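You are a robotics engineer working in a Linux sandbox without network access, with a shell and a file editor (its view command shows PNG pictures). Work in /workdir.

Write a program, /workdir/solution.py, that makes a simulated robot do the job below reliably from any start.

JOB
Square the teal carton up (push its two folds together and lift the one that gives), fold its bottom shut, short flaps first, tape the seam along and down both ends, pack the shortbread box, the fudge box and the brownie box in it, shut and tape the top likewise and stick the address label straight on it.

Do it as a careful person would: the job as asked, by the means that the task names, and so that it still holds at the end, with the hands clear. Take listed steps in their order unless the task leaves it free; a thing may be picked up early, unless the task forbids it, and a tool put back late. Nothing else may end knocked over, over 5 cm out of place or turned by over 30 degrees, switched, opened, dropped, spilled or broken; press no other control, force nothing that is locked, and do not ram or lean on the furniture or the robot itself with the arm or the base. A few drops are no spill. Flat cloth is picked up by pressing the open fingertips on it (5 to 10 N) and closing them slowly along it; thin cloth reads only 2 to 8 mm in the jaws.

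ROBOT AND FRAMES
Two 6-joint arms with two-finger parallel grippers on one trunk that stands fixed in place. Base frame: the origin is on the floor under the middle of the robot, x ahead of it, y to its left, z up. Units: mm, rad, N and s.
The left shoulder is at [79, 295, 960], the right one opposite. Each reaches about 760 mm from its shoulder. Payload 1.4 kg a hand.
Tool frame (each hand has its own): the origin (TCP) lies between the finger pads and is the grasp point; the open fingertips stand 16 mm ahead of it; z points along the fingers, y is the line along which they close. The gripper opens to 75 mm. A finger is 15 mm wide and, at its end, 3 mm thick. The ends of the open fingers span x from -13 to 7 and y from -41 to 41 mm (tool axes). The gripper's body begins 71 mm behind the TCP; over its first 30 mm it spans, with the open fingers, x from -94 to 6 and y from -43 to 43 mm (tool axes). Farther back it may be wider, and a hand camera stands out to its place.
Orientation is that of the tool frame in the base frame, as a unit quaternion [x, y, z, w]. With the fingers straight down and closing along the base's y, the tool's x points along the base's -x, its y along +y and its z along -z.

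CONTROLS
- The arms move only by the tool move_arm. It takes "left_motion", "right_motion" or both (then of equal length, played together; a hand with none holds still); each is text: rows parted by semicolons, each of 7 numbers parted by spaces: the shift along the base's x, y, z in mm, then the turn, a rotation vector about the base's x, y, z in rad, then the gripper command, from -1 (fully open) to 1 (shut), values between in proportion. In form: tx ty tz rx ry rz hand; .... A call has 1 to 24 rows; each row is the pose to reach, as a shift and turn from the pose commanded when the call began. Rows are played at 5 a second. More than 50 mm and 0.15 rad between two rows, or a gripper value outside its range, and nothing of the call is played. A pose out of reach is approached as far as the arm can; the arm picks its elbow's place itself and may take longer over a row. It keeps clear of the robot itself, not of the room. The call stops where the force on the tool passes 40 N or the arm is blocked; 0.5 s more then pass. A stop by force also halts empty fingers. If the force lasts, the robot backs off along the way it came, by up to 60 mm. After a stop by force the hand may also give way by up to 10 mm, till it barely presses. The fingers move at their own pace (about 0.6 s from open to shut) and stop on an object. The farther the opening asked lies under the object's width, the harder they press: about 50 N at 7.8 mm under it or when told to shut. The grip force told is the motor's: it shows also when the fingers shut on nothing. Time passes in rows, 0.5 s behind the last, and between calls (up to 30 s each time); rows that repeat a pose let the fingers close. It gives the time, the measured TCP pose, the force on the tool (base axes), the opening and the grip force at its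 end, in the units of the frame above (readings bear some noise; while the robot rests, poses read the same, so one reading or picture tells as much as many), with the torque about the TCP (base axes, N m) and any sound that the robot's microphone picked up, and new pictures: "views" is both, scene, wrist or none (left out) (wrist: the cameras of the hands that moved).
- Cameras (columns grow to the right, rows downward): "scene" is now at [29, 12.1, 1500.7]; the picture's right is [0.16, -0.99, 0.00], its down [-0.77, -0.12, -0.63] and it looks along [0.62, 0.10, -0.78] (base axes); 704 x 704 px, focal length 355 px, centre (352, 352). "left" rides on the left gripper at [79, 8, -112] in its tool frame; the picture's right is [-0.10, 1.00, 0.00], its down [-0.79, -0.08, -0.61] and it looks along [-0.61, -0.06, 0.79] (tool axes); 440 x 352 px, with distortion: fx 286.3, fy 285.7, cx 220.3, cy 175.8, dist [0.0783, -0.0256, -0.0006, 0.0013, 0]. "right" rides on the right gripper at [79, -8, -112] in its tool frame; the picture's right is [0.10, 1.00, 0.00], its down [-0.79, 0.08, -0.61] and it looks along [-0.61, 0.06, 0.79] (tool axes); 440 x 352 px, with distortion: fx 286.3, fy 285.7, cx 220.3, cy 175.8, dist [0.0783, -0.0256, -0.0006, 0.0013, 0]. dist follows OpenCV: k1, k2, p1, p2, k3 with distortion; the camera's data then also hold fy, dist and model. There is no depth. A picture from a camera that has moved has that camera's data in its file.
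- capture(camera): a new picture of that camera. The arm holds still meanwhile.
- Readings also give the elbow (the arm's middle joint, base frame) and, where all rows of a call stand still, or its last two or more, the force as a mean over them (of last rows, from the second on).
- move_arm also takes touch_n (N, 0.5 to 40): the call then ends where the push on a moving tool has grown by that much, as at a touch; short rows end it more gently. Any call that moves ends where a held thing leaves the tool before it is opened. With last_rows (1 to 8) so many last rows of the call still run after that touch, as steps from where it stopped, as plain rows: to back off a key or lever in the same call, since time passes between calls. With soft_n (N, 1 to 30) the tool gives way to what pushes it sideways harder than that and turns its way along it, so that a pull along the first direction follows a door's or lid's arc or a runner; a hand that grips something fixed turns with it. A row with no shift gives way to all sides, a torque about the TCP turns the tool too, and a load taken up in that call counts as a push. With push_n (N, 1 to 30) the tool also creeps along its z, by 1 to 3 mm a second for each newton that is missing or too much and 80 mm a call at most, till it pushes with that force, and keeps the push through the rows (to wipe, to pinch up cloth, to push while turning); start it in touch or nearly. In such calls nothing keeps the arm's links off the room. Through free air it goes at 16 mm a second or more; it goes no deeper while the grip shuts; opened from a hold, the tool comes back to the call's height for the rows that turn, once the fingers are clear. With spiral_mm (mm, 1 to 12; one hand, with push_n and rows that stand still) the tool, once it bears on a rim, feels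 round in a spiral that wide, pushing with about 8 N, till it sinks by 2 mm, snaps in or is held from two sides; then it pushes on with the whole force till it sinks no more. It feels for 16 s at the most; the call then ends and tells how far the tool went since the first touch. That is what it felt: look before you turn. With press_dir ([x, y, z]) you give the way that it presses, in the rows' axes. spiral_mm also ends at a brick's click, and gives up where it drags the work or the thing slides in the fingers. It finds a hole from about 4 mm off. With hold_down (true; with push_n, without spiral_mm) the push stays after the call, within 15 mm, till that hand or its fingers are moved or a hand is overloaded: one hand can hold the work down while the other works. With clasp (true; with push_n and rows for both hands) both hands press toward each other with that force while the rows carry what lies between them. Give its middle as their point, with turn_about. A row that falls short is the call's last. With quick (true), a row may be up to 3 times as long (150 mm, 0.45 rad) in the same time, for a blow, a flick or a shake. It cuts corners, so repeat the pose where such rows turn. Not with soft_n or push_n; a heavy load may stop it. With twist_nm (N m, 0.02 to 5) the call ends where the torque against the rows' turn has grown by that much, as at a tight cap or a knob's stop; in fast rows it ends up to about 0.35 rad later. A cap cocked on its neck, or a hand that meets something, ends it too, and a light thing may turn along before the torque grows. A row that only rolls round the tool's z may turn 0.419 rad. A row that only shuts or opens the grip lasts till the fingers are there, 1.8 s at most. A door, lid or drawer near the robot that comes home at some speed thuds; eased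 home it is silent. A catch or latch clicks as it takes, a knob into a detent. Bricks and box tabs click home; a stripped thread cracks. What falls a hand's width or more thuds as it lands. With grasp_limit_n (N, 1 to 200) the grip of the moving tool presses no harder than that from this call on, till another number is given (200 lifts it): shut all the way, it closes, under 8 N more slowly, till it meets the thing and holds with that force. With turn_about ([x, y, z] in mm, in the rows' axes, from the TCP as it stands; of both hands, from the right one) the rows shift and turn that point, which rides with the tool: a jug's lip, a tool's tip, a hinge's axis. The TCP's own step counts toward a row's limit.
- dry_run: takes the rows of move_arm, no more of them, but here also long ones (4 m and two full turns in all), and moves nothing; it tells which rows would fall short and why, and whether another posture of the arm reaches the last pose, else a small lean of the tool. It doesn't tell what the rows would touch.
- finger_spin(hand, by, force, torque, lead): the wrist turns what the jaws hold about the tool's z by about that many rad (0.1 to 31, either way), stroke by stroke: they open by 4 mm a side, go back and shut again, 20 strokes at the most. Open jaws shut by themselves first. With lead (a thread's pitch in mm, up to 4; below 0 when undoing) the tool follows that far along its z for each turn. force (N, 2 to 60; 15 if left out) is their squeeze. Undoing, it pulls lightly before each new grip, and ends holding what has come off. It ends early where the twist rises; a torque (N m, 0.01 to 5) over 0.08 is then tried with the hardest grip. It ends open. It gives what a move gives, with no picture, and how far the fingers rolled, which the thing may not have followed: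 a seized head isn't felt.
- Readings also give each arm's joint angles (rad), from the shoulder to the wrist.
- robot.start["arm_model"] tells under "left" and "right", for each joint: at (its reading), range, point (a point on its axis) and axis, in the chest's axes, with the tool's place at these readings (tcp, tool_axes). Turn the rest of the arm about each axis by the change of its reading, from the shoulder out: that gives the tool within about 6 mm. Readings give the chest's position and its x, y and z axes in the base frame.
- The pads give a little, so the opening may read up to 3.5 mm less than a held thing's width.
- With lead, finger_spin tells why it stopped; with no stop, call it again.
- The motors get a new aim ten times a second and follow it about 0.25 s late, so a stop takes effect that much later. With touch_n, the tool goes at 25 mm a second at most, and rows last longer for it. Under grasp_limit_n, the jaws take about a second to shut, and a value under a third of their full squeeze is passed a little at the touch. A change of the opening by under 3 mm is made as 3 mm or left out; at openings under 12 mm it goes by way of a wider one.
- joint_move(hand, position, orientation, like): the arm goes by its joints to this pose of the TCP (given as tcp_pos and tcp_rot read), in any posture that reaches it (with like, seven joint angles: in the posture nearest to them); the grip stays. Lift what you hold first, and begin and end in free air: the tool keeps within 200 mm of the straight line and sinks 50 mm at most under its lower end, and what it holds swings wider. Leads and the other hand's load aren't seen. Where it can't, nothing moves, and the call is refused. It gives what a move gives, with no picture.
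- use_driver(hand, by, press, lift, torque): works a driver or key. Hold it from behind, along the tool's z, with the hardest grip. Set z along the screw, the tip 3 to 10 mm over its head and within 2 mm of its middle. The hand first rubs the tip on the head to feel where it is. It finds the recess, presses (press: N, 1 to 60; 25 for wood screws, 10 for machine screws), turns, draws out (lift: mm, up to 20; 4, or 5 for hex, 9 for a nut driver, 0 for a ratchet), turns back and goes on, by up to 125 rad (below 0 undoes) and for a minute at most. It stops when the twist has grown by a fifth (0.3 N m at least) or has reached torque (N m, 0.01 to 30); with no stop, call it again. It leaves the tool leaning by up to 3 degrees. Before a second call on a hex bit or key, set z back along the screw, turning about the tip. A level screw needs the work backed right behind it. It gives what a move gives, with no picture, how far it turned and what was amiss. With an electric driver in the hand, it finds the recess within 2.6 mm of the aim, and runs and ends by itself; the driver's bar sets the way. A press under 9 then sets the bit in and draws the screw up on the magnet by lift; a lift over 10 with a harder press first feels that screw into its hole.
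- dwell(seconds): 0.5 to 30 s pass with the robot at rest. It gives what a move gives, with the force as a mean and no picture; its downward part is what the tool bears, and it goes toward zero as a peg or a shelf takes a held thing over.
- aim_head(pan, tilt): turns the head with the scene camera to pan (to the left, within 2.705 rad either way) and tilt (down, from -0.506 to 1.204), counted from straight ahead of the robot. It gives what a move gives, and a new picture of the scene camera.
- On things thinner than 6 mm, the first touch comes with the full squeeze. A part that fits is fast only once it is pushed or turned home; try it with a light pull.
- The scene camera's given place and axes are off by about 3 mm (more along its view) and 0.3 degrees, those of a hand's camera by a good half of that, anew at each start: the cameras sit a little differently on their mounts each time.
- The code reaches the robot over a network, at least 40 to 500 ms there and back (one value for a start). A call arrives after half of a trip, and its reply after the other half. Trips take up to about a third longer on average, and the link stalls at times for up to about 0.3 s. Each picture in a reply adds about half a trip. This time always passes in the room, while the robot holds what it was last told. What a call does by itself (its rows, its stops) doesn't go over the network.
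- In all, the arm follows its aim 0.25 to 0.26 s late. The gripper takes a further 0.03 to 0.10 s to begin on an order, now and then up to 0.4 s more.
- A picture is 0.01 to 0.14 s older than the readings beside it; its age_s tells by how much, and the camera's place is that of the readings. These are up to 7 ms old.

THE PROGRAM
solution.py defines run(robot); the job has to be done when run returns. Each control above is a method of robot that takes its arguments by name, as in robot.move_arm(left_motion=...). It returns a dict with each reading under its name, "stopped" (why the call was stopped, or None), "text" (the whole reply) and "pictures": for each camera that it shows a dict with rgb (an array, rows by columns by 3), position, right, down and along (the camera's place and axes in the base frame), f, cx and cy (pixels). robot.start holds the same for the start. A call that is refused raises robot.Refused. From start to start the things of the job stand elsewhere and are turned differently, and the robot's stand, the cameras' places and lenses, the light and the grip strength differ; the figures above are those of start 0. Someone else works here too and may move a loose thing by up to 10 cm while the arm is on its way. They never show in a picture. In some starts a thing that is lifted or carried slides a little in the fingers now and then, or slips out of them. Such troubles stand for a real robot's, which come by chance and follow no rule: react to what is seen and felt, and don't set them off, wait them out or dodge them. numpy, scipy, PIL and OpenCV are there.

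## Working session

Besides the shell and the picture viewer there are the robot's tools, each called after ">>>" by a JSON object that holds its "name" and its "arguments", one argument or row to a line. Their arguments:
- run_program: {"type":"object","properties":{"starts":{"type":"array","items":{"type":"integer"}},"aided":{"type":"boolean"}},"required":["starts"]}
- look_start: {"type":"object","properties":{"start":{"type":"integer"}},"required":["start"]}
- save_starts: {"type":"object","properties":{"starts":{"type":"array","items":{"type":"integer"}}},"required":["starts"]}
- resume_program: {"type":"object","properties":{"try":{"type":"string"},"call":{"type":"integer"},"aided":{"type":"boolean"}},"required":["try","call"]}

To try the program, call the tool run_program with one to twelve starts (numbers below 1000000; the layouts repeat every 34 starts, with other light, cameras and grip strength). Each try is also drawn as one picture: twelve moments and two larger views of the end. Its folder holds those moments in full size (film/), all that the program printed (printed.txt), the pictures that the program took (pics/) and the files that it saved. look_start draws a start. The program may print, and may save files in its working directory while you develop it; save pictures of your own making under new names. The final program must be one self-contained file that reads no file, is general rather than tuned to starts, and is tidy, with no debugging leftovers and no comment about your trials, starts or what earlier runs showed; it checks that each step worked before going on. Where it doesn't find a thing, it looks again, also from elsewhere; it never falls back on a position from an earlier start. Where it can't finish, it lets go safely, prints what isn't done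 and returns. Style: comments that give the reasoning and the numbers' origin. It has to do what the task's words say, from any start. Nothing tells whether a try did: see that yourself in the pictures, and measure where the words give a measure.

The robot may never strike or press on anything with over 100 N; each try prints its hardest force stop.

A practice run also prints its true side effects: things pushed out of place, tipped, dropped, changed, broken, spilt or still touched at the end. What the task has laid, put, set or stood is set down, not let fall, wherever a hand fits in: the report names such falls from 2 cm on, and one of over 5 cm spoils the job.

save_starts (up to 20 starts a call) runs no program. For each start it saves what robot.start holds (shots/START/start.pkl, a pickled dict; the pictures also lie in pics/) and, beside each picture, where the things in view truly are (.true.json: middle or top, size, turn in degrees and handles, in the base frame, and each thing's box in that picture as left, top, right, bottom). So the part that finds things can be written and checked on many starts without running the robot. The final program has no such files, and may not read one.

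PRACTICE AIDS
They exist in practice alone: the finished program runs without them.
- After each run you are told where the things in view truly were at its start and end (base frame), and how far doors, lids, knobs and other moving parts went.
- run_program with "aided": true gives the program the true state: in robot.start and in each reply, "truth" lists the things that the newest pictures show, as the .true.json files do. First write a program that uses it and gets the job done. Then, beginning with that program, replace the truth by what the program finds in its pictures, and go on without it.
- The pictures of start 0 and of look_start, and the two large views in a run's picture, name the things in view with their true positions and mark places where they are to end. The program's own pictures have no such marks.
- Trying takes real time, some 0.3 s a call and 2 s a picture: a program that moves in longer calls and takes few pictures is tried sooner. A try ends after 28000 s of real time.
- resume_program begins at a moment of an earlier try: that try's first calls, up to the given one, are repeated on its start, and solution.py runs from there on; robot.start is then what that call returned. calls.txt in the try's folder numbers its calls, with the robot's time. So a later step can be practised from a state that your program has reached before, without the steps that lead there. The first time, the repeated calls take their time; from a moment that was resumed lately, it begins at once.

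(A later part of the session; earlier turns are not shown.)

```bash
cd /workdir; sed -n 1,450p v2/h_job.py
```

```text
# ----------------------------------------------------------------- the job

# At rest the hands are out to the sides, and the scene camera sees the whole table.
REST = {hand: Key(*forward(hand, vec(1.15 * SIDE[hand], -0.1, 1.7, 1.1, 0, 0))) for hand in HANDS}
UNKNOWN = Block((600, 0, TABLE + 45), np.eye(3), (800, 1600, 90))  # whatever may lie on the table


class Job:
    def __init__(self, robot):
        self.arms = Arms(robot)
        self.eyes = Eyes(self.arms)
        BOXES.update({name: sorted(size, reverse=True) for name, size in BOXES.items()})  # at first they all lie flat
        self.edge = self.corner = self.c = self.flat = self.station = self.gun_home = self.gun_work = None
        self.view = None  # the scene camera's last one with the hands at rest
        self.keep_clear = []  # where no box may lie
        self.places = {}  # x, y and yaw of what lies on the table
        self.packed = {}  # toward which end of the carton each box lies
        self.carried = {}  # for a hand that has lifted a box or the gun: its name and the grip's key

    # ---- moving about

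    def things(self, *but):
        return [leaflets(self.edge)] + [b for name, place in self.places.items() if name not in but for b in solid(name, place)]

    def blocks(self, *but):
        return self.things(*but) + self.c.blocks()

    def park(self, *hands, blocks=()):
        goals = {hand: REST[hand] for hand in hands or HANDS if norm(self.arms.goal[hand].p - REST[hand].p) > 1}
        if goals:
            travel(self.arms, self.blocks() + list(blocks), **goals)
        for hand in set(hands or HANDS) & set(self.arms.stopped):
            self.arms.resume(hand)

    def reach(self, blocks=None, held=None, **goals):
        """Take hands to their keys, with the other one at rest."""
        for hand in set(HANDS) - set(goals):
            self.park(hand)
        travel(self.arms, blocks or self.blocks(), held, **goals)
        self.arms.settle(*goals)

    def put_back(self, hand):
        """What is in the jaws is set down where it was taken."""
        name, grip = self.carried[hand]
        held = gun_held() if name == 'tape gun' else box_held(box_at(name, *self.places[name]), grip)
        travel(self.arms, self.blocks(name), {hand: held}, **{hand: grip.but(70 * Z)})
        self.arms.move(10, **{hand: [grip.but(10 * Z), grip, grip.but(weight=0)]})
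        free = grip.but(weight=0, width=min(75, self.arms.opening(hand) + 26))
        del self.carried[hand]
        self.arms.move(20, **{hand: [free] * 3 + [free.but(90 * Z)]})

    def let_go(self):
        """What is still in the jaws is put back; empty hands relax, open and draw back by the first way that is free."""
        arms = self.arms
        for hand in HANDS:
            for _ in range(3):
                with suppress(Trouble):
                    if hand in self.carried:
                        arms.move(**{hand: [arms.goal[hand].but(width=0)] * 7})
                        if arms.opening(hand) < 15:
                            del self.carried[hand]
                        else:
                            self.put_back(hand)
            if hand in self.carried:
                raise Trouble('the %s could not be put back' % self.carried[hand][0])
            if norm(arms.goal[hand].p - REST[hand].p) > 1:
                key = Key(*arms.pose(hand), min(75, arms.opening(hand) + 25))
                try:
                    arms.move(12, **{hand: [key] * 3})
                except Trouble:  # where the robot aims now is in doubt
                    arms.restart(hand, key.width)
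                    arms.resume(hand)
                for way in [part * unit(way) for part in (60, 30) for way in (Z / 2 - key.R[:, 2], Z, -key.R[:, 2], X + Z)]:
                    with suppress(Trouble):
                        arms.move(12, **{hand: key.but(way)})
                        break

    def attempt(self, step, *args, look=None, tries=4):
        """A step that went wrong is begun anew, after a fresh look."""
        for turn in range(tries):
            try:
                if turn:
                    self.let_go()
                    (look or self.see_carton)()
                return step(*args)
            except Trouble as trouble:
                if turn == tries - 1:
                    raise
                print('trying again:', trouble)

    def hold(self, hand, width, what, askew=0):
        """Check that the jaws have shut on something so thick; the pads give by up to 3.5 mm."""
        if not max(width - 6, 1) < self.arms.opening(hand) < width + 3 + askew:
            raise Trouble('the %s is not in the jaws' % what)

    # ---- looking

    def look_at(self, x, y, height, distance, avoid=(), blocks=()):
        at, blocks = vec(x, y, TABLE + height), self.blocks() + [UNKNOWN, *blocks]
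        hand, key = plan_look(at, distance, blocks, self.c.blocks() if self.c.turns and height < 100 else [], avoid)
        self.reach(blocks, **{hand: key})
        return self.eyes.look(hand)

    def locate(self, name):
        """The scene camera suggests where a thing lies, and a hand's camera confirms it; else that one searches the table.

        Glare may wash a thing out or fake one, so a doubtful sight counts only if one from elsewhere agrees.
        """
        height, size = LOOKS[name][2:4]
        last = [(self.places.pop(name), 0.5)] if name in self.places else []
        self.park(blocks=[UNKNOWN])
        guesses, sights = find(self.eyes.look(), name, self.edge, 0)[:3] + last, []
        sweep = [(self.edge + x, y) for x in (320, 80, 200) for y in (-190, -20, 150, -360, -530)]
        for _ in range(40):
            guesses = [g for g in guesses if sum(norm((place - g[0])[:2]) < 30 for place, *_ in sights) < (3 if g[1] > 0.4 else 1)]
            guesses.sort(key=lambda g: g[1])
            with suppress(Short, Unreachable):
                if guesses:
                    guess = guesses.pop()[0]
                    earlier = [sight for sight in sights if norm((sight[0] - guess)[:2]) < 30]
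                    view = self.look_at(*guess[:2], height, 200 + 1.2 * size, [eye for *_, eye in earlier])
                    place, share = confirm(view, name, guess)
                    agreeing = [(good, other) for other, good, _ in earlier if min(good, share) > 0.4 and norm((other - place)[:2]) < 8]
                    if share > 0.7 or agreeing:
                        self.places[name] = max(agreeing + [(share, place)], key=lambda sight: sight[0])[1]
                        return
                    sights.append((place if share > 0.4 else guess, share, view.eye))
                    guesses += [(place, share)] * bool(share > 0.4) + find(view, name, self.edge)[:1]
                elif sweep:
                    guesses = find(self.look_at(*sweep.pop(0), height, 330), name, self.edge, 0)[:1]
        place, share, _ = max(sights, key=lambda sight: sight[1], default=(None, 0, None))
        if share < 0.45:
            raise Trouble('the %s was not found' % name)
        self.places[name] = place

    def look_again(self, hand, name, span=20, turn=0.15):
        """From just before the grip, where the arm's errors are nearly those of the grip itself."""
        model, view = handle_parts if name == 'tape gun' else LOOKS[name][0], self.eyes.look(hand)
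        place, share = fit(view, model, self.places[name], span, turn)
        # Glare may wash out most of a thing, but the rest would hardly fit just there by chance.
        if share < (0.25 if norm((place - self.places[name])[:2]) < 12 else 0.45):
            raise Trouble('the %s has moved' % name)
        self.places[name] = place

    def watch(self, view):
        """Someone else may move a loose thing: one that shows better elsewhere is located anew, and a box put out of the way."""
        for name in [name for name in (*BOXES, 'tape gun') if name in self.places]:
            model, here = LOOKS[name][0], self.places[name]
            there, share = fit(view, model, here, 110, 0.5)
            if norm((there - here)[:2]) > 20 and share * view.coverage(model(*there)) > max(0.3, fit(view, model, here, 10, 0.1)[1] + 0.2):
                self.places[name] = there
                self.locate(name)
                if name in BOXES:
                    self.clear_away(name, self.keep_clear)
                else:
                    self.gun_to_work()
                self.park()
                return True
        return False

    def see_carton(self, *states):
        """Find the carton near where it should be, in the one of these states that fits best."""
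        states = states or [self.c]
        self.park(blocks=[b for c in states for b in c.blocks()])
        self.view = view = self.eyes.look()
        for span, turn in ((30, 0.2), (140, 0.7)):
            c, share = likeliest(view, states, span, turn)
            if share > 0.65:
                break
        if share < 0.5:
            self.c = states[0]
            raise Trouble('the carton does not look as it should')
        self.c = c
        return self.see_carton() if self.watch(view) else view

    def carton_unmoved(self):
        if has_moved(self.c, self.view, self.eyes.look()):
            raise Trouble('the carton has moved')

    def find_flat(self):
        travel(self.arms, [UNKNOWN], **REST)
        self.view = view = self.eyes.look()
        self.edge = table_edge(view)
        found = find(view, 'carton', self.edge)
        if not found or found[0][1] < 0.5:
            raise Trouble('the flat carton was not found')
        self.c = flat_at(*found[0][0])
        return view

    def calibrate(self, views, blocks, near):
        """The hands are read up to 6 degrees off; their cameras' views of the flat carton tell by how much."""
        for hand in HANDS:
            for key in calibration_keys(hand, self.c, blocks, near):
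                self.reach(blocks, **{hand: key})
                views.append(self.eyes.look(hand))
        self.park(blocks=blocks)
        self.carton_unmoved()
        self.c, shares = self.eyes.calibrate(views, self.c)
        views[1:] = [view for view, share in zip(views[1:], shares[1:]) if share > 0.3]
        if min(sum(view.camera == hand for view in views) for hand in HANDS) < 3:
            raise Trouble('the hands\' cameras disagree')

    def survey(self):
        self.arms.robot.aim_head(pan=-0.1, tilt=1.0)
        views = [self.find_flat()]
        self.calibrate(views, self.things() + [UNKNOWN], False)
        for place, _ in find(views[0], 'tray', self.edge)[:1]:
            self.places['tray'] = place
        for name in ('label', *BOXES, 'tape gun'):
            self.locate(name)
        self.calibrate(views, self.blocks(), True)
        self.see_carton()
        self.choose_places()

    def choose_places(self):
        """The carton's places, standing and flat, and the gun's; each of them keeps 290 mm from the gun's."""
        def gun_place(carton_y, *flats):
            return work_place(gun, carton_y - 290, [leaflets(self.edge)] + disc((*self.station[:2], TABLE), 150, 400), flats)
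        gun = self.places['tape gun']
        self.corner = vec(self.edge, gun[1] - 100)  # the table goes on for at least 115 mm beyond the gun
        self.choose_station(-np.inf)
        gun_y = gun_place(self.station[1] - 5)[1]
        self.choose_station(gun_y)
        self.flat = self.flat_place(gun_y)
        self.gun_work = gun_place(min(gun_y + 290, self.flat.middle[1]), self.flat)

    def choose_station(self, gun_y):
        """The standing carton keeps off the leaflet, the label's feeder and the gun's nose.

        Where that brings it nearer to the robot it also goes to the right, so that the gun passes the robot's body.
        """
        x = min(max(self.edge + 145, STATION[0]), self.edge + DEPTH - 144)
        feeder = solid('label', self.places['label'])[0]
        for y in np.linspace(STATION[1] - 2 * max(0, STATION[0] - x), -190, 9):  # the left hand reaches no farther
            if Carton(0, 0, best_yaw(x, y), 3, np.pi / 2).moved_to(vec(x, y)).body().gap(feeder) > 45:
                break
        y = max(y, gun_y + 300)
        self.station = vec(x, y, best_yaw(x, y))

    def flat_place(self, gun_y):
        """Where both hands get at the flat carton: square to the table, or turned so that the left hand passes the label's feeder."""
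        (x, y, _), feeder = self.station, solid('label', self.places['label'])
        things, found = [leaflets(self.edge), *feeder], []
        for yaw, far_corner in ((-90, 142), (-80, 168), (-71, 188)):
            for aside in np.arange(max(gun_y + 290, y - 75, -235), -280, -5):
                flat = flat_at(min(x, 475, self.edge + DEPTH - far_corner), aside, rad(yaw))
                if footprint(flat).gap(feeder[0]) > 12:
                    break
            found.append((min(plan_swing(with_flap(flat, RAISED), things)[2].min(), plan_pry(flat, things)[1].min() - 3), flat))
            if found[-1][0] > 10:
                break
        return max(found, key=lambda rated: rated[0])[1]

    # ---- making room

    def flat_stages(self, to):
        start, end = [vec(*c.middle[:2], c.yaw) for c in (self.c, to)]
        return [flat_at(*place) for place in np.linspace(start, end, 5)]

    def slide_flat(self, to):
        """Both hands press on the flat carton and draw it along, till the joints' readings show that they have gone the whole way."""
        arms, paths = self.arms, plan_slide(self.flat_stages(to), self.things())[0]

        def both(keys_of):
            arms.move(8, **{hand: keys_of(i, paths[hand]) for i, hand in enumerate(HANDS)})

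        def tips():
            return vec([arms.pose(hand)[0] * (1, 1, 0) for hand in HANDS])
        self.reach(**{hand: keys[0].but(45 * Z, force=ZERO) for hand, keys in paths.items()})
        self.carton_unmoved()
        both(lambda i, keys: [keys[0].but(force=ZERO), keys[0]])
        ways = vec([keys[-1].p - keys[0].p for keys in paths.values()])
        goals, pulls = tips() + ways, 0.5 * SLIDE_N * ways / np.maximum(norm(ways), 10)[:, None]  # card rubs with half of the load
        both(lambda i, keys: [key.but(force=key.force + pulls[i]) for key in keys[1:]])
        for _ in range(4):
            misses = goals - tips()
            if norm(misses).max() < 7:
                break
            pulls = pulls + 0.1 * misses
            both(lambda i, keys: [keys[-1].but(force=keys[-1].force + pulls[i])] * 2)
        misses = goals - tips()
        both(lambda i, keys: [keys[-1].but(up * Z - misses[i], force=part * keys[-1].force) for up, part in ((0, 1), (0, 0), (40, 0))])
        self.see_carton(to.but(flaps=self.c.flaps))

    def draw_nearer(self, name):
        """A box beyond the jaws' reach, or hemmed in, is raked toward the robot."""
        hand, v, _ = plan_rake(box_at(name, *self.places[name]), self.things(name))
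        self.reach(**{hand: rake_keys(box_at(name, *self.places[name]), *v)[0]})
        self.look_again(hand, name)
        self.arms.move(6, **{hand: rake_keys(box_at(name, *self.places[name]), *v)[1:]})
        self.places[name] -= 40 * X
        self.locate(name)

    def grab(self, hand, name, grip_of):
        """Take a box with 15 N, which doesn't dent it, and lift it just clear of the others."""
        self.reach(**{hand: grip_of(box_at(name, *self.places[name])).but(50 * Z)})
        self.look_again(hand, name)
        grip = grip_of(box_at(name, *self.places[name]))
        self.arms.move(7, **{hand: [grip.but(40 * Z), grip]})
        if self.arms.pose(hand)[0][2] > grip.p[2] + 9:
            raise Trouble('a finger has landed on the %s' % name)
        self.arms.move(options=dict(grasp_limit_n=15), **{hand: [grip.but(width=0)] * 7})
        length, width, height = BOXES[name]
        if -4 < self.arms.opening(hand) - height < 3:
            BOXES[name] = length, height, width
            raise Trouble('the %s has rolled onto its side' % name)
        self.hold(hand, width, name, askew=6)  # while it rubs on the table, it may not turn square into the jaws
        self.carried[hand] = [name, grip.but(width=0, weight=1.0)]
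        self.arms.move(12, **{hand: grip.but(40 * Z, width=0, weight=1.0)})
        self.hold(hand, width, name)

    def relay(self, name, keep_clear):
        """Put a box out of the way, if possible where the right hand can take it for packing."""
        blocks, standing = self.blocks(name), Carton(0, 0, self.station[2], 3, np.pi / 2).moved_to(self.station)
        plan = plan_relay(box_at(name, *self.places[name]), name, blocks, self.things(name) + standing.blocks(), self.corner, keep_clear)
        if not plan:
            return self.draw_nearer(name)
        _, hand, way, v, spot = plan
        self.grab(hand, name, lambda box: pick_key(box, way, *v))
        put = box_key(spot, way, *v[:2]).but(weight=1.0)
        travel(self.arms, blocks, {hand: box_held(spot, put)}, **{hand: put.but(45 * Z)})
        self.arms.move(8, **{hand: [put, put.but(weight=0, force=-Z)]})
        self.hold(hand, BOXES[name][1], name)
        free = put.but(weight=0, width=BOXES[name][1] + 18)
        self.carried.clear()
        self.arms.move(15, **{hand: [free] * 4 + [free.but(45 * Z)]})
        self.places[name] = vec(*spot.middle[:2], azimuth(spot.R[:, 0]))
        return self.look_again(hand, name, 35, 0.4)

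    def meets(self, name, blocks):
        box = box_at(name, *self.places[name])
        outline = vec([box.at(x, y, 0) for x in np.linspace(-0.5, 0.5, 4) * box.size[0] for y in (-26, 26)]) * (1, 1, 0) + TABLE * Z
        return any(b.distance(outline).min() < 4 for b in blocks)

    def clear_away(self, name, blocks):
        for _ in range(5):
            self.attempt(lambda: self.meets(name, blocks) and self.relay(name, blocks), look=lambda: self.locate(name))

    def gun_room(self, to):
        """What the gun sweeps on its way there."""
        return [b for place in np.linspace(self.places['tape gun'], to, 4) for b in solid('tape gun', place)]

    def make_room(self):
        """The gun makes way, the flat carton is laid where both hands get at it, and no box stays where that is going to move."""
        (x, y, _), flat = self.station, self.flat
        # The hands need room to the left of the flat carton and in front of it; behind the standing one they don't reach.
        self.keep_clear = disc((x, y, TABLE), 165, 200) + self.gun_room(self.gun_work) + [
            Block(flat.middle, flat.R, (425, 270, 200)), Block(flat.middle - 150 * flat.R[:, 1], flat.R, (220, 130, 200)),
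            Block((x + 150, y, TABLE), np.eye(3), (300, 320, 200))]
        self.gun_to_work()
        slides = 0
        for _ in range(12):
            # With each slide that falls short, less will do.
            laid = norm(self.c.middle - flat.middle) < 12 + 5 * slides and abs(self.c.yaw - flat.yaw) < rad(4 + 2 * slides)
            swept = [] if laid else [footprint(c) for c in self.flat_stages(flat)[1:]]
            in_way = [name for name in BOXES if self.meets(name, swept or self.keep_clear)]
            if in_way:
                self.clear_away(in_way[0], swept + self.keep_clear)
                self.see_carton()
            elif swept:
                self.attempt(self.slide_flat, flat)
                slides += 1
            else:
                return
        raise Trouble('there is no room for the carton')

    # ---- squaring up

    def pry_flap(self):
        """Under the edge of the upper bottom flap there is a gap of 5 mm: the lower finger feels for it and hooks in."""
        arms, c = self.arms, with_flap(self.c, 0)
        keys, _, side = plan_pry(c, self.things())
        self.reach(**{hand: k[0] for hand, k in keys.items()})
        seen, share = fit_carton(self.eyes.look('right'), self.c, 15, 0.05)
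        if share < 0.5:
            raise Trouble('the carton has moved')
        c = with_flap(seen, 0)
        keys = plan_pry(c, self.things(), [side])[0]
        R, ahead, edge = keys['right'][0].R, c.R[:, 1], flap_edge(c, 0)

        def low(p, force=ZERO, width=PRY_WIDTH):
            return lower_finger(p, R, width, force)

        def tip():
            return arms.pose('right')[0] - low(ZERO).p
        hold, inset = keys['left'][1], 13 * ahead + CARD * Z
        for _ in range(3):
            arms.move(20, left=hold.but(10 * Z, force=ZERO), right=low(edge + inset + 12 * Z))
            arms.move(6, left=hold, right=[low(edge + inset), low(edge + inset - 5 * Z, -Z)])
            if tip()[2] > edge[2] - 2:
                break
            arms.move(10, right=low(tip() + 20 * Z))
            edge = edge + 7 * ahead  # the finger has slid off the edge, so that lies farther on
        else:
            raise Trouble('the finger does not find the flap')
        # The flap's face gives the height. Rubbing on the table the finger would jam, so it creeps up to the gap in the air, steered by the readings.
        level = tip()[2] - 7
        aim = (edge - RUN_UP * ahead) * (1, 1, 0) + (level + 2) * Z
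        arms.move(10, right=[low(tip() + 10 * Z), low(aim + 16 * Z), low(aim + 2 * Z)])
        for _ in range(5):
            aim[2] += np.clip(0.8 * (level - tip()[2]), -2, 3)
            aim = aim + 2 * ahead
            arms.move(right=[low(aim)] * 2)
        arms.move(4, right=low(aim + 15 * ahead))
        hooked = tip()
        up = level - TABLE - 6
        arms.move(5, right=[low(hooked, 2 * ahead), low(hooked + 3 * Z, 2.5 * ahead + Z)])
        # The pad clings to the edge. Wedging it deeper would shove the carton, so it lifts till the flap takes a set.
        # The edge recedes by about a quarter of its rise; a finger that doesn't follow is sliding off, and pushes harder.
        way, harder = unit(Z + 0.5 * ahead), 0.5
        for _ in range(12):
            before = tip()
            angle = np.arcsin(np.clip(((before - hooked)[2] - 5) / FLAP, 0, 1))
            if angle > rad(31):
                break
            arms.move(right=[low(before + 4 * way, np.clip(arms.push('right') @ way + 1, 2.5, 8) * way + harder * ahead)] * 2)
            harder = np.clip(harder + 0.5 * (tip() - before) @ (Z / 4 - ahead), 0, 3)
        if arms.push('right') @ way < 2:
            raise Trouble('the finger slipped off the flap')
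        arms.wait(4)
        shift = np.clip((tip() - flap_edge(c, angle)) @ ahead - 5, -8, 20) * ahead + (up - 2) * Z
        inside = [low(shift + flap_edge(c, rad(10)) + depth * R[:, 2]) for depth in (4, 17)]
        shutting = [low(shift + flap_edge(c, rad(20)) + 18 * R[:, 2], 2 * way, width) for width in (PRY_WIDTH, 18, 4)]
        bend, further, loose, away = [k.but(shift) for k in keys['right'][4:]]
        arms.move(6, right=inside)
        arms.move(6, dict(grasp_limit_n=45), right=shutting + [bend] * 4)
        self.hold('right', CARD + 4, 'flap')
        # Held bent for some seconds, the flap stays up by itself.
        arms.move(10, right=further)
        arms.wait(6)
        off = hold.but(force=ZERO)
        arms.move(12, right=[loose.but(width=0)] * 2 + [loose] * 2 + [away])
        arms.move(12, left=[off, off.but(40 * Z)])
        self.see_carton(with_flap(c, RAISED), with_flap(c, RAISED / 2))
        if -self.c.flaps[BOTTOM, 'back'] < ENOUGH:
            raise Trouble('the flap did not stay up')

    def swing(self):
        """The left hand pushes its fold toward the other one, which the right hand lifts by the flap next to it."""
        arms = self.arms
        if self.c.shear < rad(15) and -self.c.flaps[BOTTOM, 'back'] < ENOUGH:
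            self.pry_flap()
        c = self.c
        swing, side, _ = plan_swing(c, self.things())
        keys, entry, (dip, skew) = swing_keys(c, swing, side), entry_keys(c, *swing[3:5], side), swing[3:5]
        first = keys['left'][0].but(force=ZERO)
        self.reach(left=first.but(40 * Z), right=entry[0])
        self.carton_unmoved()
```

```bash
cd /workdir; sed -n 450,888p v2/h_job.py; cat v2/i_run.py
```

```text
        self.carton_unmoved()
        arms.move(8, left=[first.but(10 * Z), first, first.but(force=-6 * Z * (c.shear < rad(15)))])
        arms.move(10, dict(grasp_limit_n=45), right=entry[1:] + entry[-1:] * 4)
        self.hold('right', CARD + 2, 'flap')
        arms.move(10, **keys)
        self.hold('right', CARD, 'flap')
        # The folds spring back, so they are bent well past square and held there.
        self.c = c = swing_stages(with_flap(c, 0), swing)[-1]
        keys, off = overbend_keys(c, dip, skew, side), arms.goal['left'].but(force=ZERO)
        arms.move(10, left=off, right=keys[0])
        arms.move(left=[off.but(10 * Z - 45 * off.R[:, 2]), off.but(60 * Z - 130 * off.R[:, 2])])
        self.park('left')
        arms.move(10, right=keys[1:])
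        arms.wait(8)
        self.c = c = c.but(shear=np.pi / 2)
        key = flap_key(c, dip, skew, side)
        arms.move(10, right=key)
        self.hold('right', CARD, 'flap')
        if fit_carton(self.eyes.look(), with_flap(c, dip), 40, 0.3)[1] < 0.3:
            arms.move(10, right=entry[-1].but(10 * Z))
            raise Trouble('the carton did not open')
        self.stand(key, dip, skew, side)

    def square(self):
        def look():
            """A carton that has left the jaws may lie more or less open, or stand already."""
            lying = self.c.but(turns=0, yaw=-np.pi / 2 if self.c.turns else self.c.yaw, flaps=None)
            states = [with_flap(lying.but(shear=rad(shear)), RAISED) for shear in (2, 25, 45, 65, 85)] + [lying.but(shear=rad(2))]
            self.see_tumbled(*[c.moved_to(self.c.middle) for c in states + [lying.but(turns=1, shear=rad(85), yaw=self.station[2])]])
            if self.c.shear < rad(20):
                self.make_room()
        self.attempt(lambda: self.c.turns or self.swing(), look=look, tries=7)

    def stand(self, key, dip, skew, side):
        arms, (x, y, yaw) = self.arms, self.station
        for yaw in yaw - rad([0, 12, 24]):  # the wrist may not roll the whole way
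            to = self.c.but(turns=1, yaw=yaw + np.pi).moved_to(vec(x, y))
            keys = stand_keys(self.c, key, to, dip, skew, side)
            if solve('right', keys)[2].min() > 0.15:
                break
        arms.move(25, right=keys[:-1])
        arms.move(8, right=keys[-1])
        key = keys[-1].but(force=ZERO, width=50)
        arms.move(15, right=[key.but(width=0), key.but(width=30), key, key.but(-90 * key.R[:, 2])])
        # Half a turn later the carton looks the same, but the flap that was held is now that of the near wall.
        c = folded(to.but(yaw=yaw), ['front'], -0.55 * dip)
        self.see_carton(*[c.but(shear=rad(shear)).moved_to(to.middle) for shear in (88, 78)])

    # ---- folding

    def grip_flap(self, hand, keys):
        self.reach(**{hand: keys[0]})
        self.carton_unmoved()
        self.arms.move(15, dict(grasp_limit_n=45), **{hand: keys[1:2] + keys[2:3] * 5})
        self.hold(hand, CARD, 'flap')

    def centre(self, slack=1):
        """The standing carton is drawn to the station by a flap."""
        to = self.c.but(yaw=self.station[2]).moved_to(self.station)
        for _ in range(3):
            if norm(self.c.middle - to.middle) < 18 * slack and abs(self.c.yaw - to.yaw) < rad(4) * slack:
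                return
            hand, keys, *_ = plan_drag(self.c, to, self.things())
            self.grip_flap(hand, keys)
            self.arms.move(12, **{hand: keys[3:9]})
            self.arms.move(15, **{hand: [keys[9]] * 2 + keys[10:]})
            self.c = to.but(flaps=self.c.flaps)
            self.see_carton()

    def bend(self, wall):
        """A flap keeps 0.58 of the angle at which it was held for some seconds."""
        arms, c = self.arms, self.c
        hand, side, _, v = plan_bend(c, wall, self.things())
        keys = bend_keys(c, wall, v, side)
        self.grip_flap(hand, keys)
        for key, angle in zip(keys[3:8], np.linspace(c.flaps[upper_end(c), wall], v[2], 6)[1:]):
            with suppress(Short):  # the wrist may be kept a little way off the robot's plate
                arms.move(12, **{hand: key})
            caught = norm(arms.pose(hand)[0] - key.p) > 18
            if caught:
                angle -= rad(12)
                break
        arms.wait(4 if wall in HANDS else 9)
        self.c = folded(c, [wall], max(0.58 * angle, c.flaps[upper_end(c), wall]))
        self.hold(hand, CARD, 'flap')
        rest, loose, away = bend_keys(c, wall, (*v[:2], self.c.flaps[upper_end(c), wall] / 0.58), side)[8:]
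        arms.move(15, **{hand: [rest, loose, loose, away]})
        if caught:
            raise Trouble('a flap could not be bent')
        self.see_carton()

    def bend_to(self, wall, enough):
        def look():
            """Seen edge on, a flap's angle hardly shows; a hand's camera looks from the side."""
            self.see_tumbled(*[folded(self.c, [wall], rad(angle)) for angle in (-30, -5, 20, 45)], most=4)
        self.attempt(lambda: self.c.flaps[upper_end(self.c), wall] < enough and self.bend(wall), look=look)

    def fold_short(self):
        """Both short flaps are pushed far into the carton, so that they come to rest level."""
        arms, c = self.arms, self.c
        v = plan_short(c, self.things())[0]
        self.reach(**{hand: short_key(c, hand, 0, 0, v) for hand in HANDS})
        self.carton_unmoved()
        push, aim, lever = np.full(2, SHORT_NM * 1000 / LEVER), np.full(2, rad(42)), np.full(2, LEVER)
        arms.move(10, **{hand: [short_key(c, hand, rad(24), 0, v), short_key(c, hand, aim[0], 0.8 * push[0], v)] for hand in HANDS})
        passed = [np.zeros(2)] * 4
        for turn in range(20):
            angle, reach = np.transpose([short_state(c, hand, arms.pose(hand)[0]) for hand in HANDS])
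            passed.append(angle.copy())
            if ((angle > OVERBENT - rad(5)) | (angle < passed[-5] + rad(2))).all():  # the boxes may stop a flap a little sooner
                break
            if angle.mean() < rad(60):  # so far the pushes are mostly level, and any difference would slide the carton
                angle[:] = angle.mean()
            push = np.clip(push + 4 * (aim - angle) * (turn > 0), 2, np.where(angle > rad(125), 6, 9))
            aim, lever = np.minimum(angle + rad(13), OVERBENT), np.clip(lever + (LEVER - reach) / 2, 42, 75)
            arms.move(10, **{hand: short_key(c, hand, aim[i], push[i], v, lever[i]) for i, hand in enumerate(HANDS)})
        arms.wait(8)
        keys = {hand: [short_key(c, hand, rad(a), 0, v) for a in (125, 100, 70)] for hand in HANDS}
        arms.move(20, **{hand: k + [k[-1].but(70 * Z)] for hand, k in keys.items()})
        met = angle < OVERBENT + rad(13)  # a hand that has missed its flap overshoots
        for hand, bent in zip(np.array(HANDS)[met], angle[met]):
            self.c = folded(self.c, [hand], max(0.58 * bent, c.flaps[upper_end(c), hand]))
        if angle.min() < rad(110) or not met.all():
            raise Trouble('a short flap did not go down')
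        self.c = folded(c, HANDS, np.pi / 2).but(shear=np.pi / 2).moved_to(c.middle)
        self.see_carton()

    def fold(self):
        self.attempt(self.centre)
        for wall in HANDS:
            self.bend_to(wall, rad(60))
        self.attempt(lambda: (self.centre(2), self.fold_short()))
        self.attempt(self.centre)
        self.bend_long()

    def bend_long(self):
        """The long flaps have to lean in so far that the open jaws can straddle both."""
        for wall in long_walls(self.c)[::-1]:
            self.bend_to(wall, rad(36))

    # ---- taping

    def grip_gun(self, key):
        self.arms.move(15, right=[key.but(up * Z, width=48, weight=0) for up in (50, 0)])
        self.arms.jaws('right', 0, grasp_limit_n=200)
        self.hold('right', HANDLE.size[1], 'tape gun')
        if self.gun_home is None:
            self.gun_home = self.places['tape gun']

    def pivot_gun(self, to):
        self.reach(right=plan_pivot(self.places['tape gun'], to, self.blocks('tape gun'))[0][0].but(70 * Z, width=48))
        before = self.places['tape gun']
        self.look_again('right', 'tape gun')
        # The handle's ends hardly show from here, so only what is seen across it counts.
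        along = heading(before[2])
        self.places['tape gun'] -= ((self.places['tape gun'] - before) @ along) * along
        keys = plan_pivot(self.places['tape gun'], to, self.blocks('tape gun'))[0]
        self.grip_gun(keys[0])
        self.arms.move(20, right=keys)
        self.arms.jaws('right', 48)
        self.arms.move(right=keys[-1].but(80 * Z, width=48))
        self.places['tape gun'] = to

    def move_gun(self, to):
        for name in BOXES:
            if name in self.places and self.meets(name, self.gun_room(to)):
                self.clear_away(name, self.keep_clear + self.gun_room(to))
        self.attempt(self.pivot_gun, to, look=lambda: self.locate('tape gun'))

    def gun_to_work(self):
        if self.gun_work is not None and norm((self.places['tape gun'] - self.gun_work) / (25, 25, 0.2)) > 1:
            self.move_gun(self.gun_work)

    def take_gun(self):
        self.gun_to_work()
        self.reach(right=gun_key(*gun_at(*self.places['tape gun'])).but(80 * Z, width=48, weight=0))
        self.look_again('right', 'tape gun')
        key = gun_key(*gun_at(*self.places['tape gun']))
        self.grip_gun(key)
        self.carried['right'] = ['tape gun', key]
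        self.arms.move(18, right=[key.but(weight=2.5)] + [key.but(up * Z) for up in (10, 20, 100)])
        travel(self.arms, self.blocks('tape gun'), {'right': gun_held()}, right=tape_key(self.c, vec(-WALL - 50, 0, -LEG), rad(80)))
        self.hold('right', HANDLE.size[1], 'tape gun')

    def shut_long(self):
        """The left hand's two fingertips straddle both long flaps, press them down and keep them there."""
        arms, things = self.arms, self.things('tape gun')
        travel(arms, self.blocks('tape gun'), left=plan_seam(self.c, things)[0].but(40 * Z, force=ZERO))
        arms.settle('left')
        seen, share = fit_carton(self.eyes.look('left'), self.c, 15, 0.05)
        if share > 0.75:
            self.c = seen
        if np.ptp(long_edges(self.c)) > 66:
            raise Trouble('the long flaps stand too far apart')
        keys = plan_seam(self.c, things)
        arms.move(10, left=keys[0].but(28 * Z, force=ZERO))
        arms.settle('left')
        arms.move(10, left=keys[0].but(force=ZERO))
        arms.move(8, left=keys)
        view, sunk = self.eyes.look(), keys[-1].p[2] - arms.pose('left')[0][2]
        seen, share = fit_carton(view, folded(self.c, WALLS, np.pi / 2), 25, 0.1)
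        if share < 0.45 or abs(sunk - 5) > 12 or stands_up(view, seen) > 0.6:
            raise Trouble('the long flaps are not shut')
        self.c = seen

    def run_tape(self):
        """Up the right end, along the seam and down the left end; the roller's touches tell where the faces are.

        Tells whether the tape was heard to unroll on all three, and the roller kept to its way.
        """
        arms, c, things = self.arms, self.c, self.things('tape gun')
        roller, first, press = Roller(arms, c), rad(85), -5 * Z
        for push in (5, 6, 7):
            for gap in (15, 6):
                roller.go(-WALL - gap, -LEG - 5, first, free='xz')
            roller.go(-WALL, -LEG - 5, first, push * X, 'z')
            roller.has_heard('snap')  # an earlier piece may end here
            start = roller.place()[0]
            roller.go(start, -27, first, push * X, 'z')
            if roller.has_heard('rip') and not roller.has_heard('snap'):
                break
            roller.go(-WALL - 15, -27, first)
        else:
            raise Trouble('the tape does not stick')
        # The strip breaks where the roller skips some 25 mm, so it is pressed right up to the corner and lifted round only that.
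        for x, z, force in ((0, -15, push * X), (0, -2, 3.5 * X), (-1, -2, ZERO)):
            roller.go(start + x, z, first, force)
        for x, z, force in ((0, 18, ZERO), (19, 18, ZERO), (19, ROLLER, press / 2), (19, ROLLER, press)):
            roller.go(start + x, z, first + x / 460, force, 'x')
        level = min(roller.place()[2], ROLLER)  # the roller may stand up to 15 mm higher than it is read
        for x, pitch in ((start + 22, 88), (-75, 95), (-45, 105)):
            roller.go(x, level, rad(pitch), press, 'x')
        # The tape holds the flaps now; the left hand makes way, and steadies the carton against the tape's pull.
        off = arms.goal['left'].but(force=ZERO)
        roller.insist(8, left=[off, off.but(30 * Z)])
        steady = plan_steady(c, things)[0]
        off = steady.but(force=ZERO)
        travel(arms, things + c.blocks(), left=off.but(25 * Z))
        roller.insist(6, left=[off, steady])
        end, roller.skew = start + 2 * WALL, gun_skew(c)
        for x, pitch in ((0, rad(118)), (40, rad(132)), (75, LAST_PITCH)):
            roller.go(x, level, pitch, press, 'x')
        top = roller.place()[2] - ROLLER
        roller.go(end - 24, level, LAST_PITCH, press)
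        good = roller.has_heard('rip') and -18 < top < 10 and abs(roller.place()[1]) < 12
        for x, z, free in ((-22, 15, 'x'), (4, 15, 'xz'), (4, -10, 'xz')):
            roller.go(end + x, top + z, LAST_PITCH, free=free)
        for z in (-10, -18, -26):
            roller.go(end, top + z, LAST_PITCH, -2.5 * X, 'z')
            wall = roller.place()[0]
            roller.go(wall, top + z, LAST_PITCH, -4 * X, 'z')
            if roller.place()[2] < top - 2:
                break
            roller.go(end + 4, top + z, LAST_PITCH)  # it has climbed onto the lid
        end = wall
        for z in (-30, 2 - LEG):
            roller.go(end, top + z, LAST_PITCH, -4 * X)
        good = good and roller.has_heard('rip') and not roller.has_heard('snap') and roller.place()[2] < top + 15 - LEG
        # Tipping the gun back brings its blade onto the tape.
        for pitch in rad([138, 130, 122, 114, 106]):
            roller.go(end, top + 2 - LEG, pitch, -4 * X)
            if roller.has_heard('snap'):
                break
        # The gun goes back over the carton, as far as the arm reaches, before the left hand lets go.
        back = next((x for x in range(-200, 0, 40) if solve('right', [tape_key(c, vec(x, 0, 70), rad(80))])[2][0] > 0.1), 0)
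        with suppress(Trouble):
            roller.go(end + 10, -LEG, pitch + rad(8))
            roller.go(WALL + 40, -LEG, pitch + rad(8))
            roller.go(WALL + 40, 60, rad(110), step=15)
            roller.go(back, 70, rad(80), step=25)
            roller.insist(35, left=[off, off.but(30 * Z)])
            self.park('left')
        self.let_go()
        return good

    def tape(self):
        """A strip that doesn't both feel and look right gets a second one over it."""
        def look():
            self.see_carton(self.c, *[folded(self.c, long_walls(self.c), rad(angle)) for angle in (48, 90)])
            self.locate('tape gun')

        def strip():
            self.bend_long()
            self.take_gun()
            self.shut_long()
            return self.run_tape(), taped(self.see_carton(), self.c)
        if not all(self.attempt(strip, look=look)) and not any(self.attempt(strip, look=look)):
            raise Trouble('the tape does not lie well')

    def put_gun_back(self):
        self.gun_work = None
        self.move_gun(self.gun_home)

    # ---- turning over and packing

    def see_tumbled(self, *states, most=3):
        """Lying and standing, the carton has nearly the same outline; a second view from elsewhere tells them apart."""
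        self.park(blocks=[b for c in states for b in c.blocks()])
        view = self.eyes.look()
        for span, turn in ((90, 0.5), (190, 0.9)):
            fits = sorted([fit_carton(view, c, span, turn) for c in states], key=lambda fitted: -fitted[1])[:most]
            if fits[0][1] > 0.6:
                break
        side = self.look_at(*fits[0][0].middle[:2], 110, 380, [view.eye], [b for c, _ in fits for b in c.blocks()])
        self.c = max(fits, key=lambda fitted: fitted[1] + fit_carton(side, fitted[0], 12, 0.05)[1])[0]
        self.see_carton()

    def lay_down(self, to):
        arms, keys = self.arms, plan_lay_down(self.c, to, self.things())[0]
        self.reach(**{hand: k[0] for hand, k in keys.items()})
        self.carton_unmoved()
        arms.move(8, **{hand: k[1:3] for hand, k in keys.items()})
        self.c = to
        arms.move(5, **{hand: k[3:7] for hand, k in keys.items()})
        arms.wait(1.5)
        if norm(arms.pose('left')[0] - arms.pose('right')[0]) < LONG - 15:
            raise Trouble('the carton slipped from between the hands')
        arms.move(4, **{hand: k[7] for hand, k in keys.items()})
        arms.move(8, **{hand: k[8:] for hand, k in keys.items()})

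    def quarter_turn(self):
        c, (x, y, yaw) = self.c, self.station
        # It is laid with its open end toward the robot, where a hand gets at the upper flap, and well beside the label's feeder.
        feeder = solid('label', self.places['label'])[0].corners()[:, 1].min()
        lying = c.but(turns=2, yaw=-np.pi / 2).moved_to(vec(x + 10, min(y + 15, feeder - LONG / 2 - 40)))
        upright = c.but(turns=3, yaw=yaw).moved_to(self.station)
        if c.turns == 2:
            hand, keys, margin, _ = plan_upright(c, upright, self.things())
            if margin.min() > 5 or norm(c.middle - lying.middle) < 25 and abs(c.yaw - lying.yaw) < 0.2:
                return self.stand_upright(upright, hand, keys)
        return c.turns == 3 or self.lay_down(lying)

    def stand_upright(self, to, hand, keys):
        self.grip_flap(hand, keys)
        self.arms.move(15, **{hand: keys[3:10]})
        self.c = to
        self.hold(hand, CARD, 'flap')
        self.arms.move(6, **{hand: keys[10]})
        self.arms.move(15, **{hand: keys[11:12] * 2 + keys[12:]})

    def turn_over(self):
        def look():
            self.see_tumbled(*[self.c.but(turns=turns).moved_to(self.c.middle) for turns in range(max(1, self.c.turns - 1), 4)])
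        for _ in range(6):
            self.attempt(self.quarter_turn, look=look)
            look()
            if self.c.turns == 3:
                return
        raise Trouble('the carton did not turn over')

    def pack_box(self, name):
        arms, c = self.arms, self.c
        ends = [-self.packed['fudge box']] if name == 'brownie box' else [1, -1]
        for _ in range(4):
            box = box_at(name, *self.places[name])
            (take, end), v, margin = plan_pack(c, box, name, ends, self.things(name))
            if margin.min() > 5:
                break
            self.relay(name, disc(c.middle, 150, 400))
        self.grab('right', name, lambda box: pack_grip(box, name, take, *v))
        keys = [k.but(weight=1.0) for k in pack_keys(c, name, end, *v)]
        travel(arms, self.blocks(name), {'right': box_held(box, pack_grip(box, name, take, *v))}, right=keys[0])
        arms.settle('right')
        self.hold('right', box.size[1], name)
        arms.move(10, right=keys[1:])
        self.hold('right', box.size[1], name)
        if arms.pose('right')[0][2] > keys[-1].p[2] + 12:
            arms.move(10, right=keys[-2::-1])
            raise Trouble('the %s did not go down in the carton' % name)
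        keys = [k.but(weight=0, width=box.size[1] + 7) for k in keys[::-1]]
        self.carried.clear()
        del self.places[name]
        self.packed[name] = end
        arms.move(12, right=keys[:1] * 4 + keys[1:])

    def pack(self):
        def look():
            """A box that has slid out of the jaws may lie in the carton already."""
            self.see_carton()
            if name not in self.packed:
                self.locate(name)
                if self.c.body().distance(vec(*self.places[name][:2], self.c.middle[2])) < 0:
                    self.packed[name] = np.sign((self.places.pop(name) - self.c.middle)[:2] @ self.c.R[:2, 0])
        for name in BOXES:
            self.attempt(self.centre, 1 + bool(self.packed))
            self.attempt(lambda: name in self.packed or self.pack_box(name), look=look)
            self.attempt(self.see_carton)

    # ---- labelling

    def take_label(self):
        self.locate('label')
        label = label_at(*self.places['label'])
        side, dip, _ = plan_label(label, self.c, self.things('label') + solid('label', self.places['label'])[:1])
        key = pinch_key(label, side, dip)
        self.reach(left=key.but(-40 * key.R[:, 2]))
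        self.arms.move(8, left=key)
        self.arms.jaws('left', 0, grasp_limit_n=200)
        self.arms.move(6, left=peel_keys(label, key))
        return side

    def lay_label(self):
        side = self.take_label()
        keys = lay_keys(self.c, side, LAYING)
        self.reach(held={'left': vec([[0, 0, z, 25] for z in (25, 60)])}, left=keys[0])
        self.arms.move(5, left=keys[1:])
        keys = [k.but(width=10) for k in lay_keys(self.c, side, ((78, 8), (100, 10), (120, 50)))]
        self.arms.move(5, left=keys[:1] * 3 + keys[1:])
        return self.see_label()

    def see_label(self):
        """Where the label lies on the lid."""
        view, aim = self.see_carton(), label_place(self.c)

        def label(x, y, yaw):
            return Block((x, y, aim.middle[2]), spin(2, yaw), aim.size)
        for _ in range(2):
            place, share = fit(view, lambda *v: [(label(*v), 'white', '')], vec(*aim.middle[:2], self.c.yaw), 40, 0.5)
            if share > 0.65:  # the shiny tape alone fits up to a half
                return label(*place)
            view = self.look_at(*aim.middle[:2], aim.middle[2] - TABLE, 260, [view.eye])
        raise Trouble('the label is not on the carton')

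    def stick_label(self):
        keys = plan_press(self.attempt(self.lay_label), self.things())[0]
        self.reach(left=keys[0].but(30 * Z, force=ZERO))
        for key in keys:
            off = key.but(force=ZERO)
            self.arms.move(8, left=[off.but(15 * Z), off, key, key, off, off.but(15 * Z)])
        askew = abs(np.degrees(azimuth(self.see_label().R[:, 0]) - self.c.yaw))
        self.park()
        if askew > 8:
            raise Trouble('the label sticks askew by %d degrees' % askew)

    def steps(self):
        return [('look the table over', lambda: self.attempt(self.survey, look=self.find_flat, tries=3)), ('make room', self.make_room), ('square the carton up', self.square),
                ('fold the bottom', self.fold), ('tape the bottom', self.tape), ('turn the carton over', self.turn_over),
                ('pack the boxes', self.pack), ('fold the top', self.fold), ('tape the top', self.tape),
                ('put the tape gun back', self.put_gun_back), ('stick the label on', self.stick_label)]


def run(robot):
    job = Job(robot)
    steps = job.steps()
    try:
        while steps:
            steps[0][1]()
            del steps[0]
        print('done')
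    except Exception as trouble:  # whatever went wrong, the hands have to let go
        print('stopped: %s\nnot done: %s' % (trouble, ', '.join(name for name, _ in steps)))
        for safe_end in (job.let_go, job.park):
            with suppress(Exception):
                safe_end()
```

```bash
cd /workdir; sed -n '/labell\|label/,$p' v2/f_tape.py | tail -90; cat v2/c_things.py
```

```text
# ---------------------------------------------------------------- labelling

LABEL_ASIDE = 42.0  # from the seam, on the flap toward the robot, as the leaflet shows it
# The fingertips' way as the label is laid: back from where its far end is to lie, and up from the lid.
LAYING = ((61, 70), (61, 52), (62, 44), (68, 35), (73, 24), (77, 12), (78, 5))


def pinch_key(label, side, dip):
    """The jaws above and below the label's overhanging end, 12 mm in."""
    return Key(label.at(-33, 0, -2), axes(heading(azimuth(label.R[:, 0]), dip), x=side * label.R[:, 1]), 26)


def peel_keys(label, key):
    return [key.but(label.R @ vec(shift), width=0) for shift in ((-5, 0, 10), (-10, 0, 25), (-30, 0, 55), (-50, 0, 75))]


def label_place(c):
    return Block(lid(c) - LABEL_ASIDE * cross(Z, c.R[:, 0]), spin(2, c.yaw), (90, 56, 0.3))


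def lay_keys(c, side, way):
    """The label hangs from the jaws; its far end sticks first, and the rest is lowered without slack."""
    place = label_place(c)
    R = axes(heading(c.yaw, rad(30)), x=side * place.R[:, 1])
    return [Key(place.at(45 - back, 0, up), R) for back, up in way]


def plan_label(label, c, things):
    def margins(side, v):
        key = pinch_key(label, side, *v)
        return np.r_[rate({'left': [key.but(-40 * key.R[:, 2]), key, peel_keys(label, key)[-1]]}, things + [c.body()], spare=30),
                     rate({'left': lay_keys(c, side, LAYING[::6])}, things, lambda i: [c.body()], 30), 30 - 60 * abs(v[0] - 0.42)]
    side, v, margin = best_of(margins, [(side, [0.42], [0.25], [0.55]) for side in (1, -1)], 20)
    return side, v[0], margin


def plan_press(label, blocks):
    """The left hand's fingertips side by side, at three places along the label."""
    def keys(v):
        return [press_key(label.at(x, 0, 0), *v, 26, 6) for x in (30, 0, -30)]

    def margins(v):
        return np.r_[rate({'left': keys(v)[::2] + [k.but(40 * Z, force=ZERO) for k in keys(v)[::2]]}, blocks, spare=25, table=False), 30 * v[1]]
    yaw = azimuth(label.R[:, 0])
    v, margin = best(margins, [yaw, 0.85], [yaw - 0.3, 0.6], [yaw + 0.3, 1.5], 60)
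    return keys(v), margin


# ------------------------------------------------------------------ things

LONG, SHORT, CARD, FLAP = 210.0, 150.0, 3.5, 76.0  # the carton's inside, its card and its flaps
RIM = {'long': 50.5, 'short': 47.0}  # the flaps' creases, from the middle of the walls
WALLS = ('front', 'left', 'back', 'right')
BOTTOM, TOP = -1, 1
BOXES = {'shortbread box': (120, 50, 38), 'fudge box': (90, 48, 32), 'brownie box': (75, 52, 36)}
GUN_WEIGHT, GUN_CENTRE = 4.6, vec(-135, 45, 0)


class Carton:
    """The carton as twelve panels.

    Its own axes are x along the front wall, y toward its top and z toward the back wall; the origin
    is the middle of the front wall's inner face. shear is the angle between front and left wall (near
    zero when flat), flaps[end, wall] how far a flap is folded in. It rests on the table after so many
    quarter turns about x: lying, bottom up, lying on its back wall, upright.
    """

    def __init__(self, x, y, yaw, turns=0, shear=rad(2), flaps=None):
        self.x, self.y, self.yaw, self.turns, self.shear = x, y, yaw, turns, shear
        self.flaps = dict(flaps or {(end, wall): 0.0 for end in (BOTTOM, TOP) for wall in WALLS})

    def but(self, **changes):
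        return Carton(**{**vars(self), **changes})

    @property
    def R(self):
        return spin(2, self.yaw) @ spin(0, -self.turns * np.pi / 2)

    @property
    def origin(self):
        height = (CARD, RIM['long'] + FLAP, CARD + SHORT * np.sin(self.shear), RIM['long'] + CARD / 2)[self.turns]
        return vec(self.x, self.y, TABLE + height)

    @property
    def rise(self):
        """From the front wall to the back wall, in the carton's own axes."""
        return SHORT * vec(np.cos(self.shear), 0, np.sin(self.shear))

    @property
    def middle(self):
        return self.at(*self.rise / 2)

    def at(self, *local):
        return self.origin + self.R @ vec(local)

    def moved_to(self, middle):
        x, y = vec(self.x, self.y) + middle[:2] - self.middle[:2]
        return self.but(x=x, y=y)

    def own_panels(self):
        up = self.rise / SHORT
        side = cross(up, Y)
        walls = {'front': (ZERO, -Z), 'back': (self.rise, Z),
                 'left': (self.rise / 2 - LONG / 2 * X, side), 'right': (self.rise / 2 + LONG / 2 * X, -side)}
        panels = {}
        for wall, (inner, out) in walls.items():
            width, rim = (LONG, RIM['long']) if wall in ('front', 'back') else (SHORT, RIM['short'])
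            middle = inner + out * CARD / 2
            panels[wall] = Block(middle, axes(out, y=Y), (width + CARD, 2 * rim, CARD))
            for end in (BOTTOM, TOP):
                c, s = np.cos(self.flaps[end, wall]), np.sin(self.flaps[end, wall])
                along = end * c * Y - s * out
                R = axes(c * out + end * s * Y, y=along)
                panels[end, wall] = Block(middle + end * rim * Y + along * FLAP / 2, R, (width - 6, FLAP, CARD))
        return panels

    def panels(self):
        origin, R = self.origin, self.R
        return {name: b.placed(origin, R) for name, b in self.own_panels().items()}

    def blocks(self):
        return list(self.panels().values())

    def body(self):
        """The walls and what they enclose, as one block."""
        return Block(self.middle, self.R, (LONG + 2 * CARD, 2 * RIM['long'] + CARD, SHORT + 2 * CARD))


def upper_end(c):
    return BOTTOM if c.turns == 1 else TOP


def flat_at(x, y, yaw):
    return Carton(0, 0, yaw).moved_to(vec(x, y))


def footprint(flat):
    return Block(flat.middle, flat.R, (362, 255, 200))


def box_at(name, x, y, yaw):
    return Block((x, y, TABLE + BOXES[name][2] / 2), spin(2, yaw), BOXES[name])


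# The gun's own axes: x from handle to nose, y toward the side with the roll, z off the table
# when it lies there; the origin is the middle of its roller.
HANDLE = Block((-235, 29, 0), np.eye(3), (120, 22, 32))
GUN = [HANDLE, Block((-113, 58, 0), np.eye(3), (104, 104, 58)), Block((-30, 16, 0), np.eye(3), (84, 56, 58))]


def gun_at(x, y, yaw):
    """The roller and axes of the gun lying with its centre of gravity at x, y."""
    return vec(x, y, TABLE + 29) - spin(2, yaw) @ GUN_CENTRE, spin(2, yaw)


def label_at(x, y, yaw):
    """The label on its feeder, whose edge it overhangs by 20 mm toward -x."""
    return Block((x, y, TABLE + 75), spin(2, yaw), (90, 56, 0.3))


def tray_at(x, y, yaw, height=16):
    """The wooden tray of another job, to the left."""
    return Block((x, y, TABLE + height / 2), spin(2, yaw), (260, 190, height))


def solid(name, place):
    """The blocks that a thing at its place takes up."""
    if name in BOXES:
        return [box_at(name, *place)]
    if name == 'tape gun':
        return [block.placed(*gun_at(*place)) for block in GUN]
    if name == 'label':
        label = label_at(*place)
        feeder, bar = Block(label.at(38, 0, -37.5), label.R, (118, 120, 75)), Block(label.at(-25, 0, -3), label.R, (8, 100, 6))
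        return [feeder, bar, label]
    return [tray_at(*place, 105)]  # with the biscuits that stand on it


DEPTH = 400.0  # of the free part of the table; behind it the leaflets lean back


def leaflets(edge):
    return Block((edge + DEPTH + 60, 0, TABLE + 130), spin(1, rad(23)), (10, 2000, 290))
```

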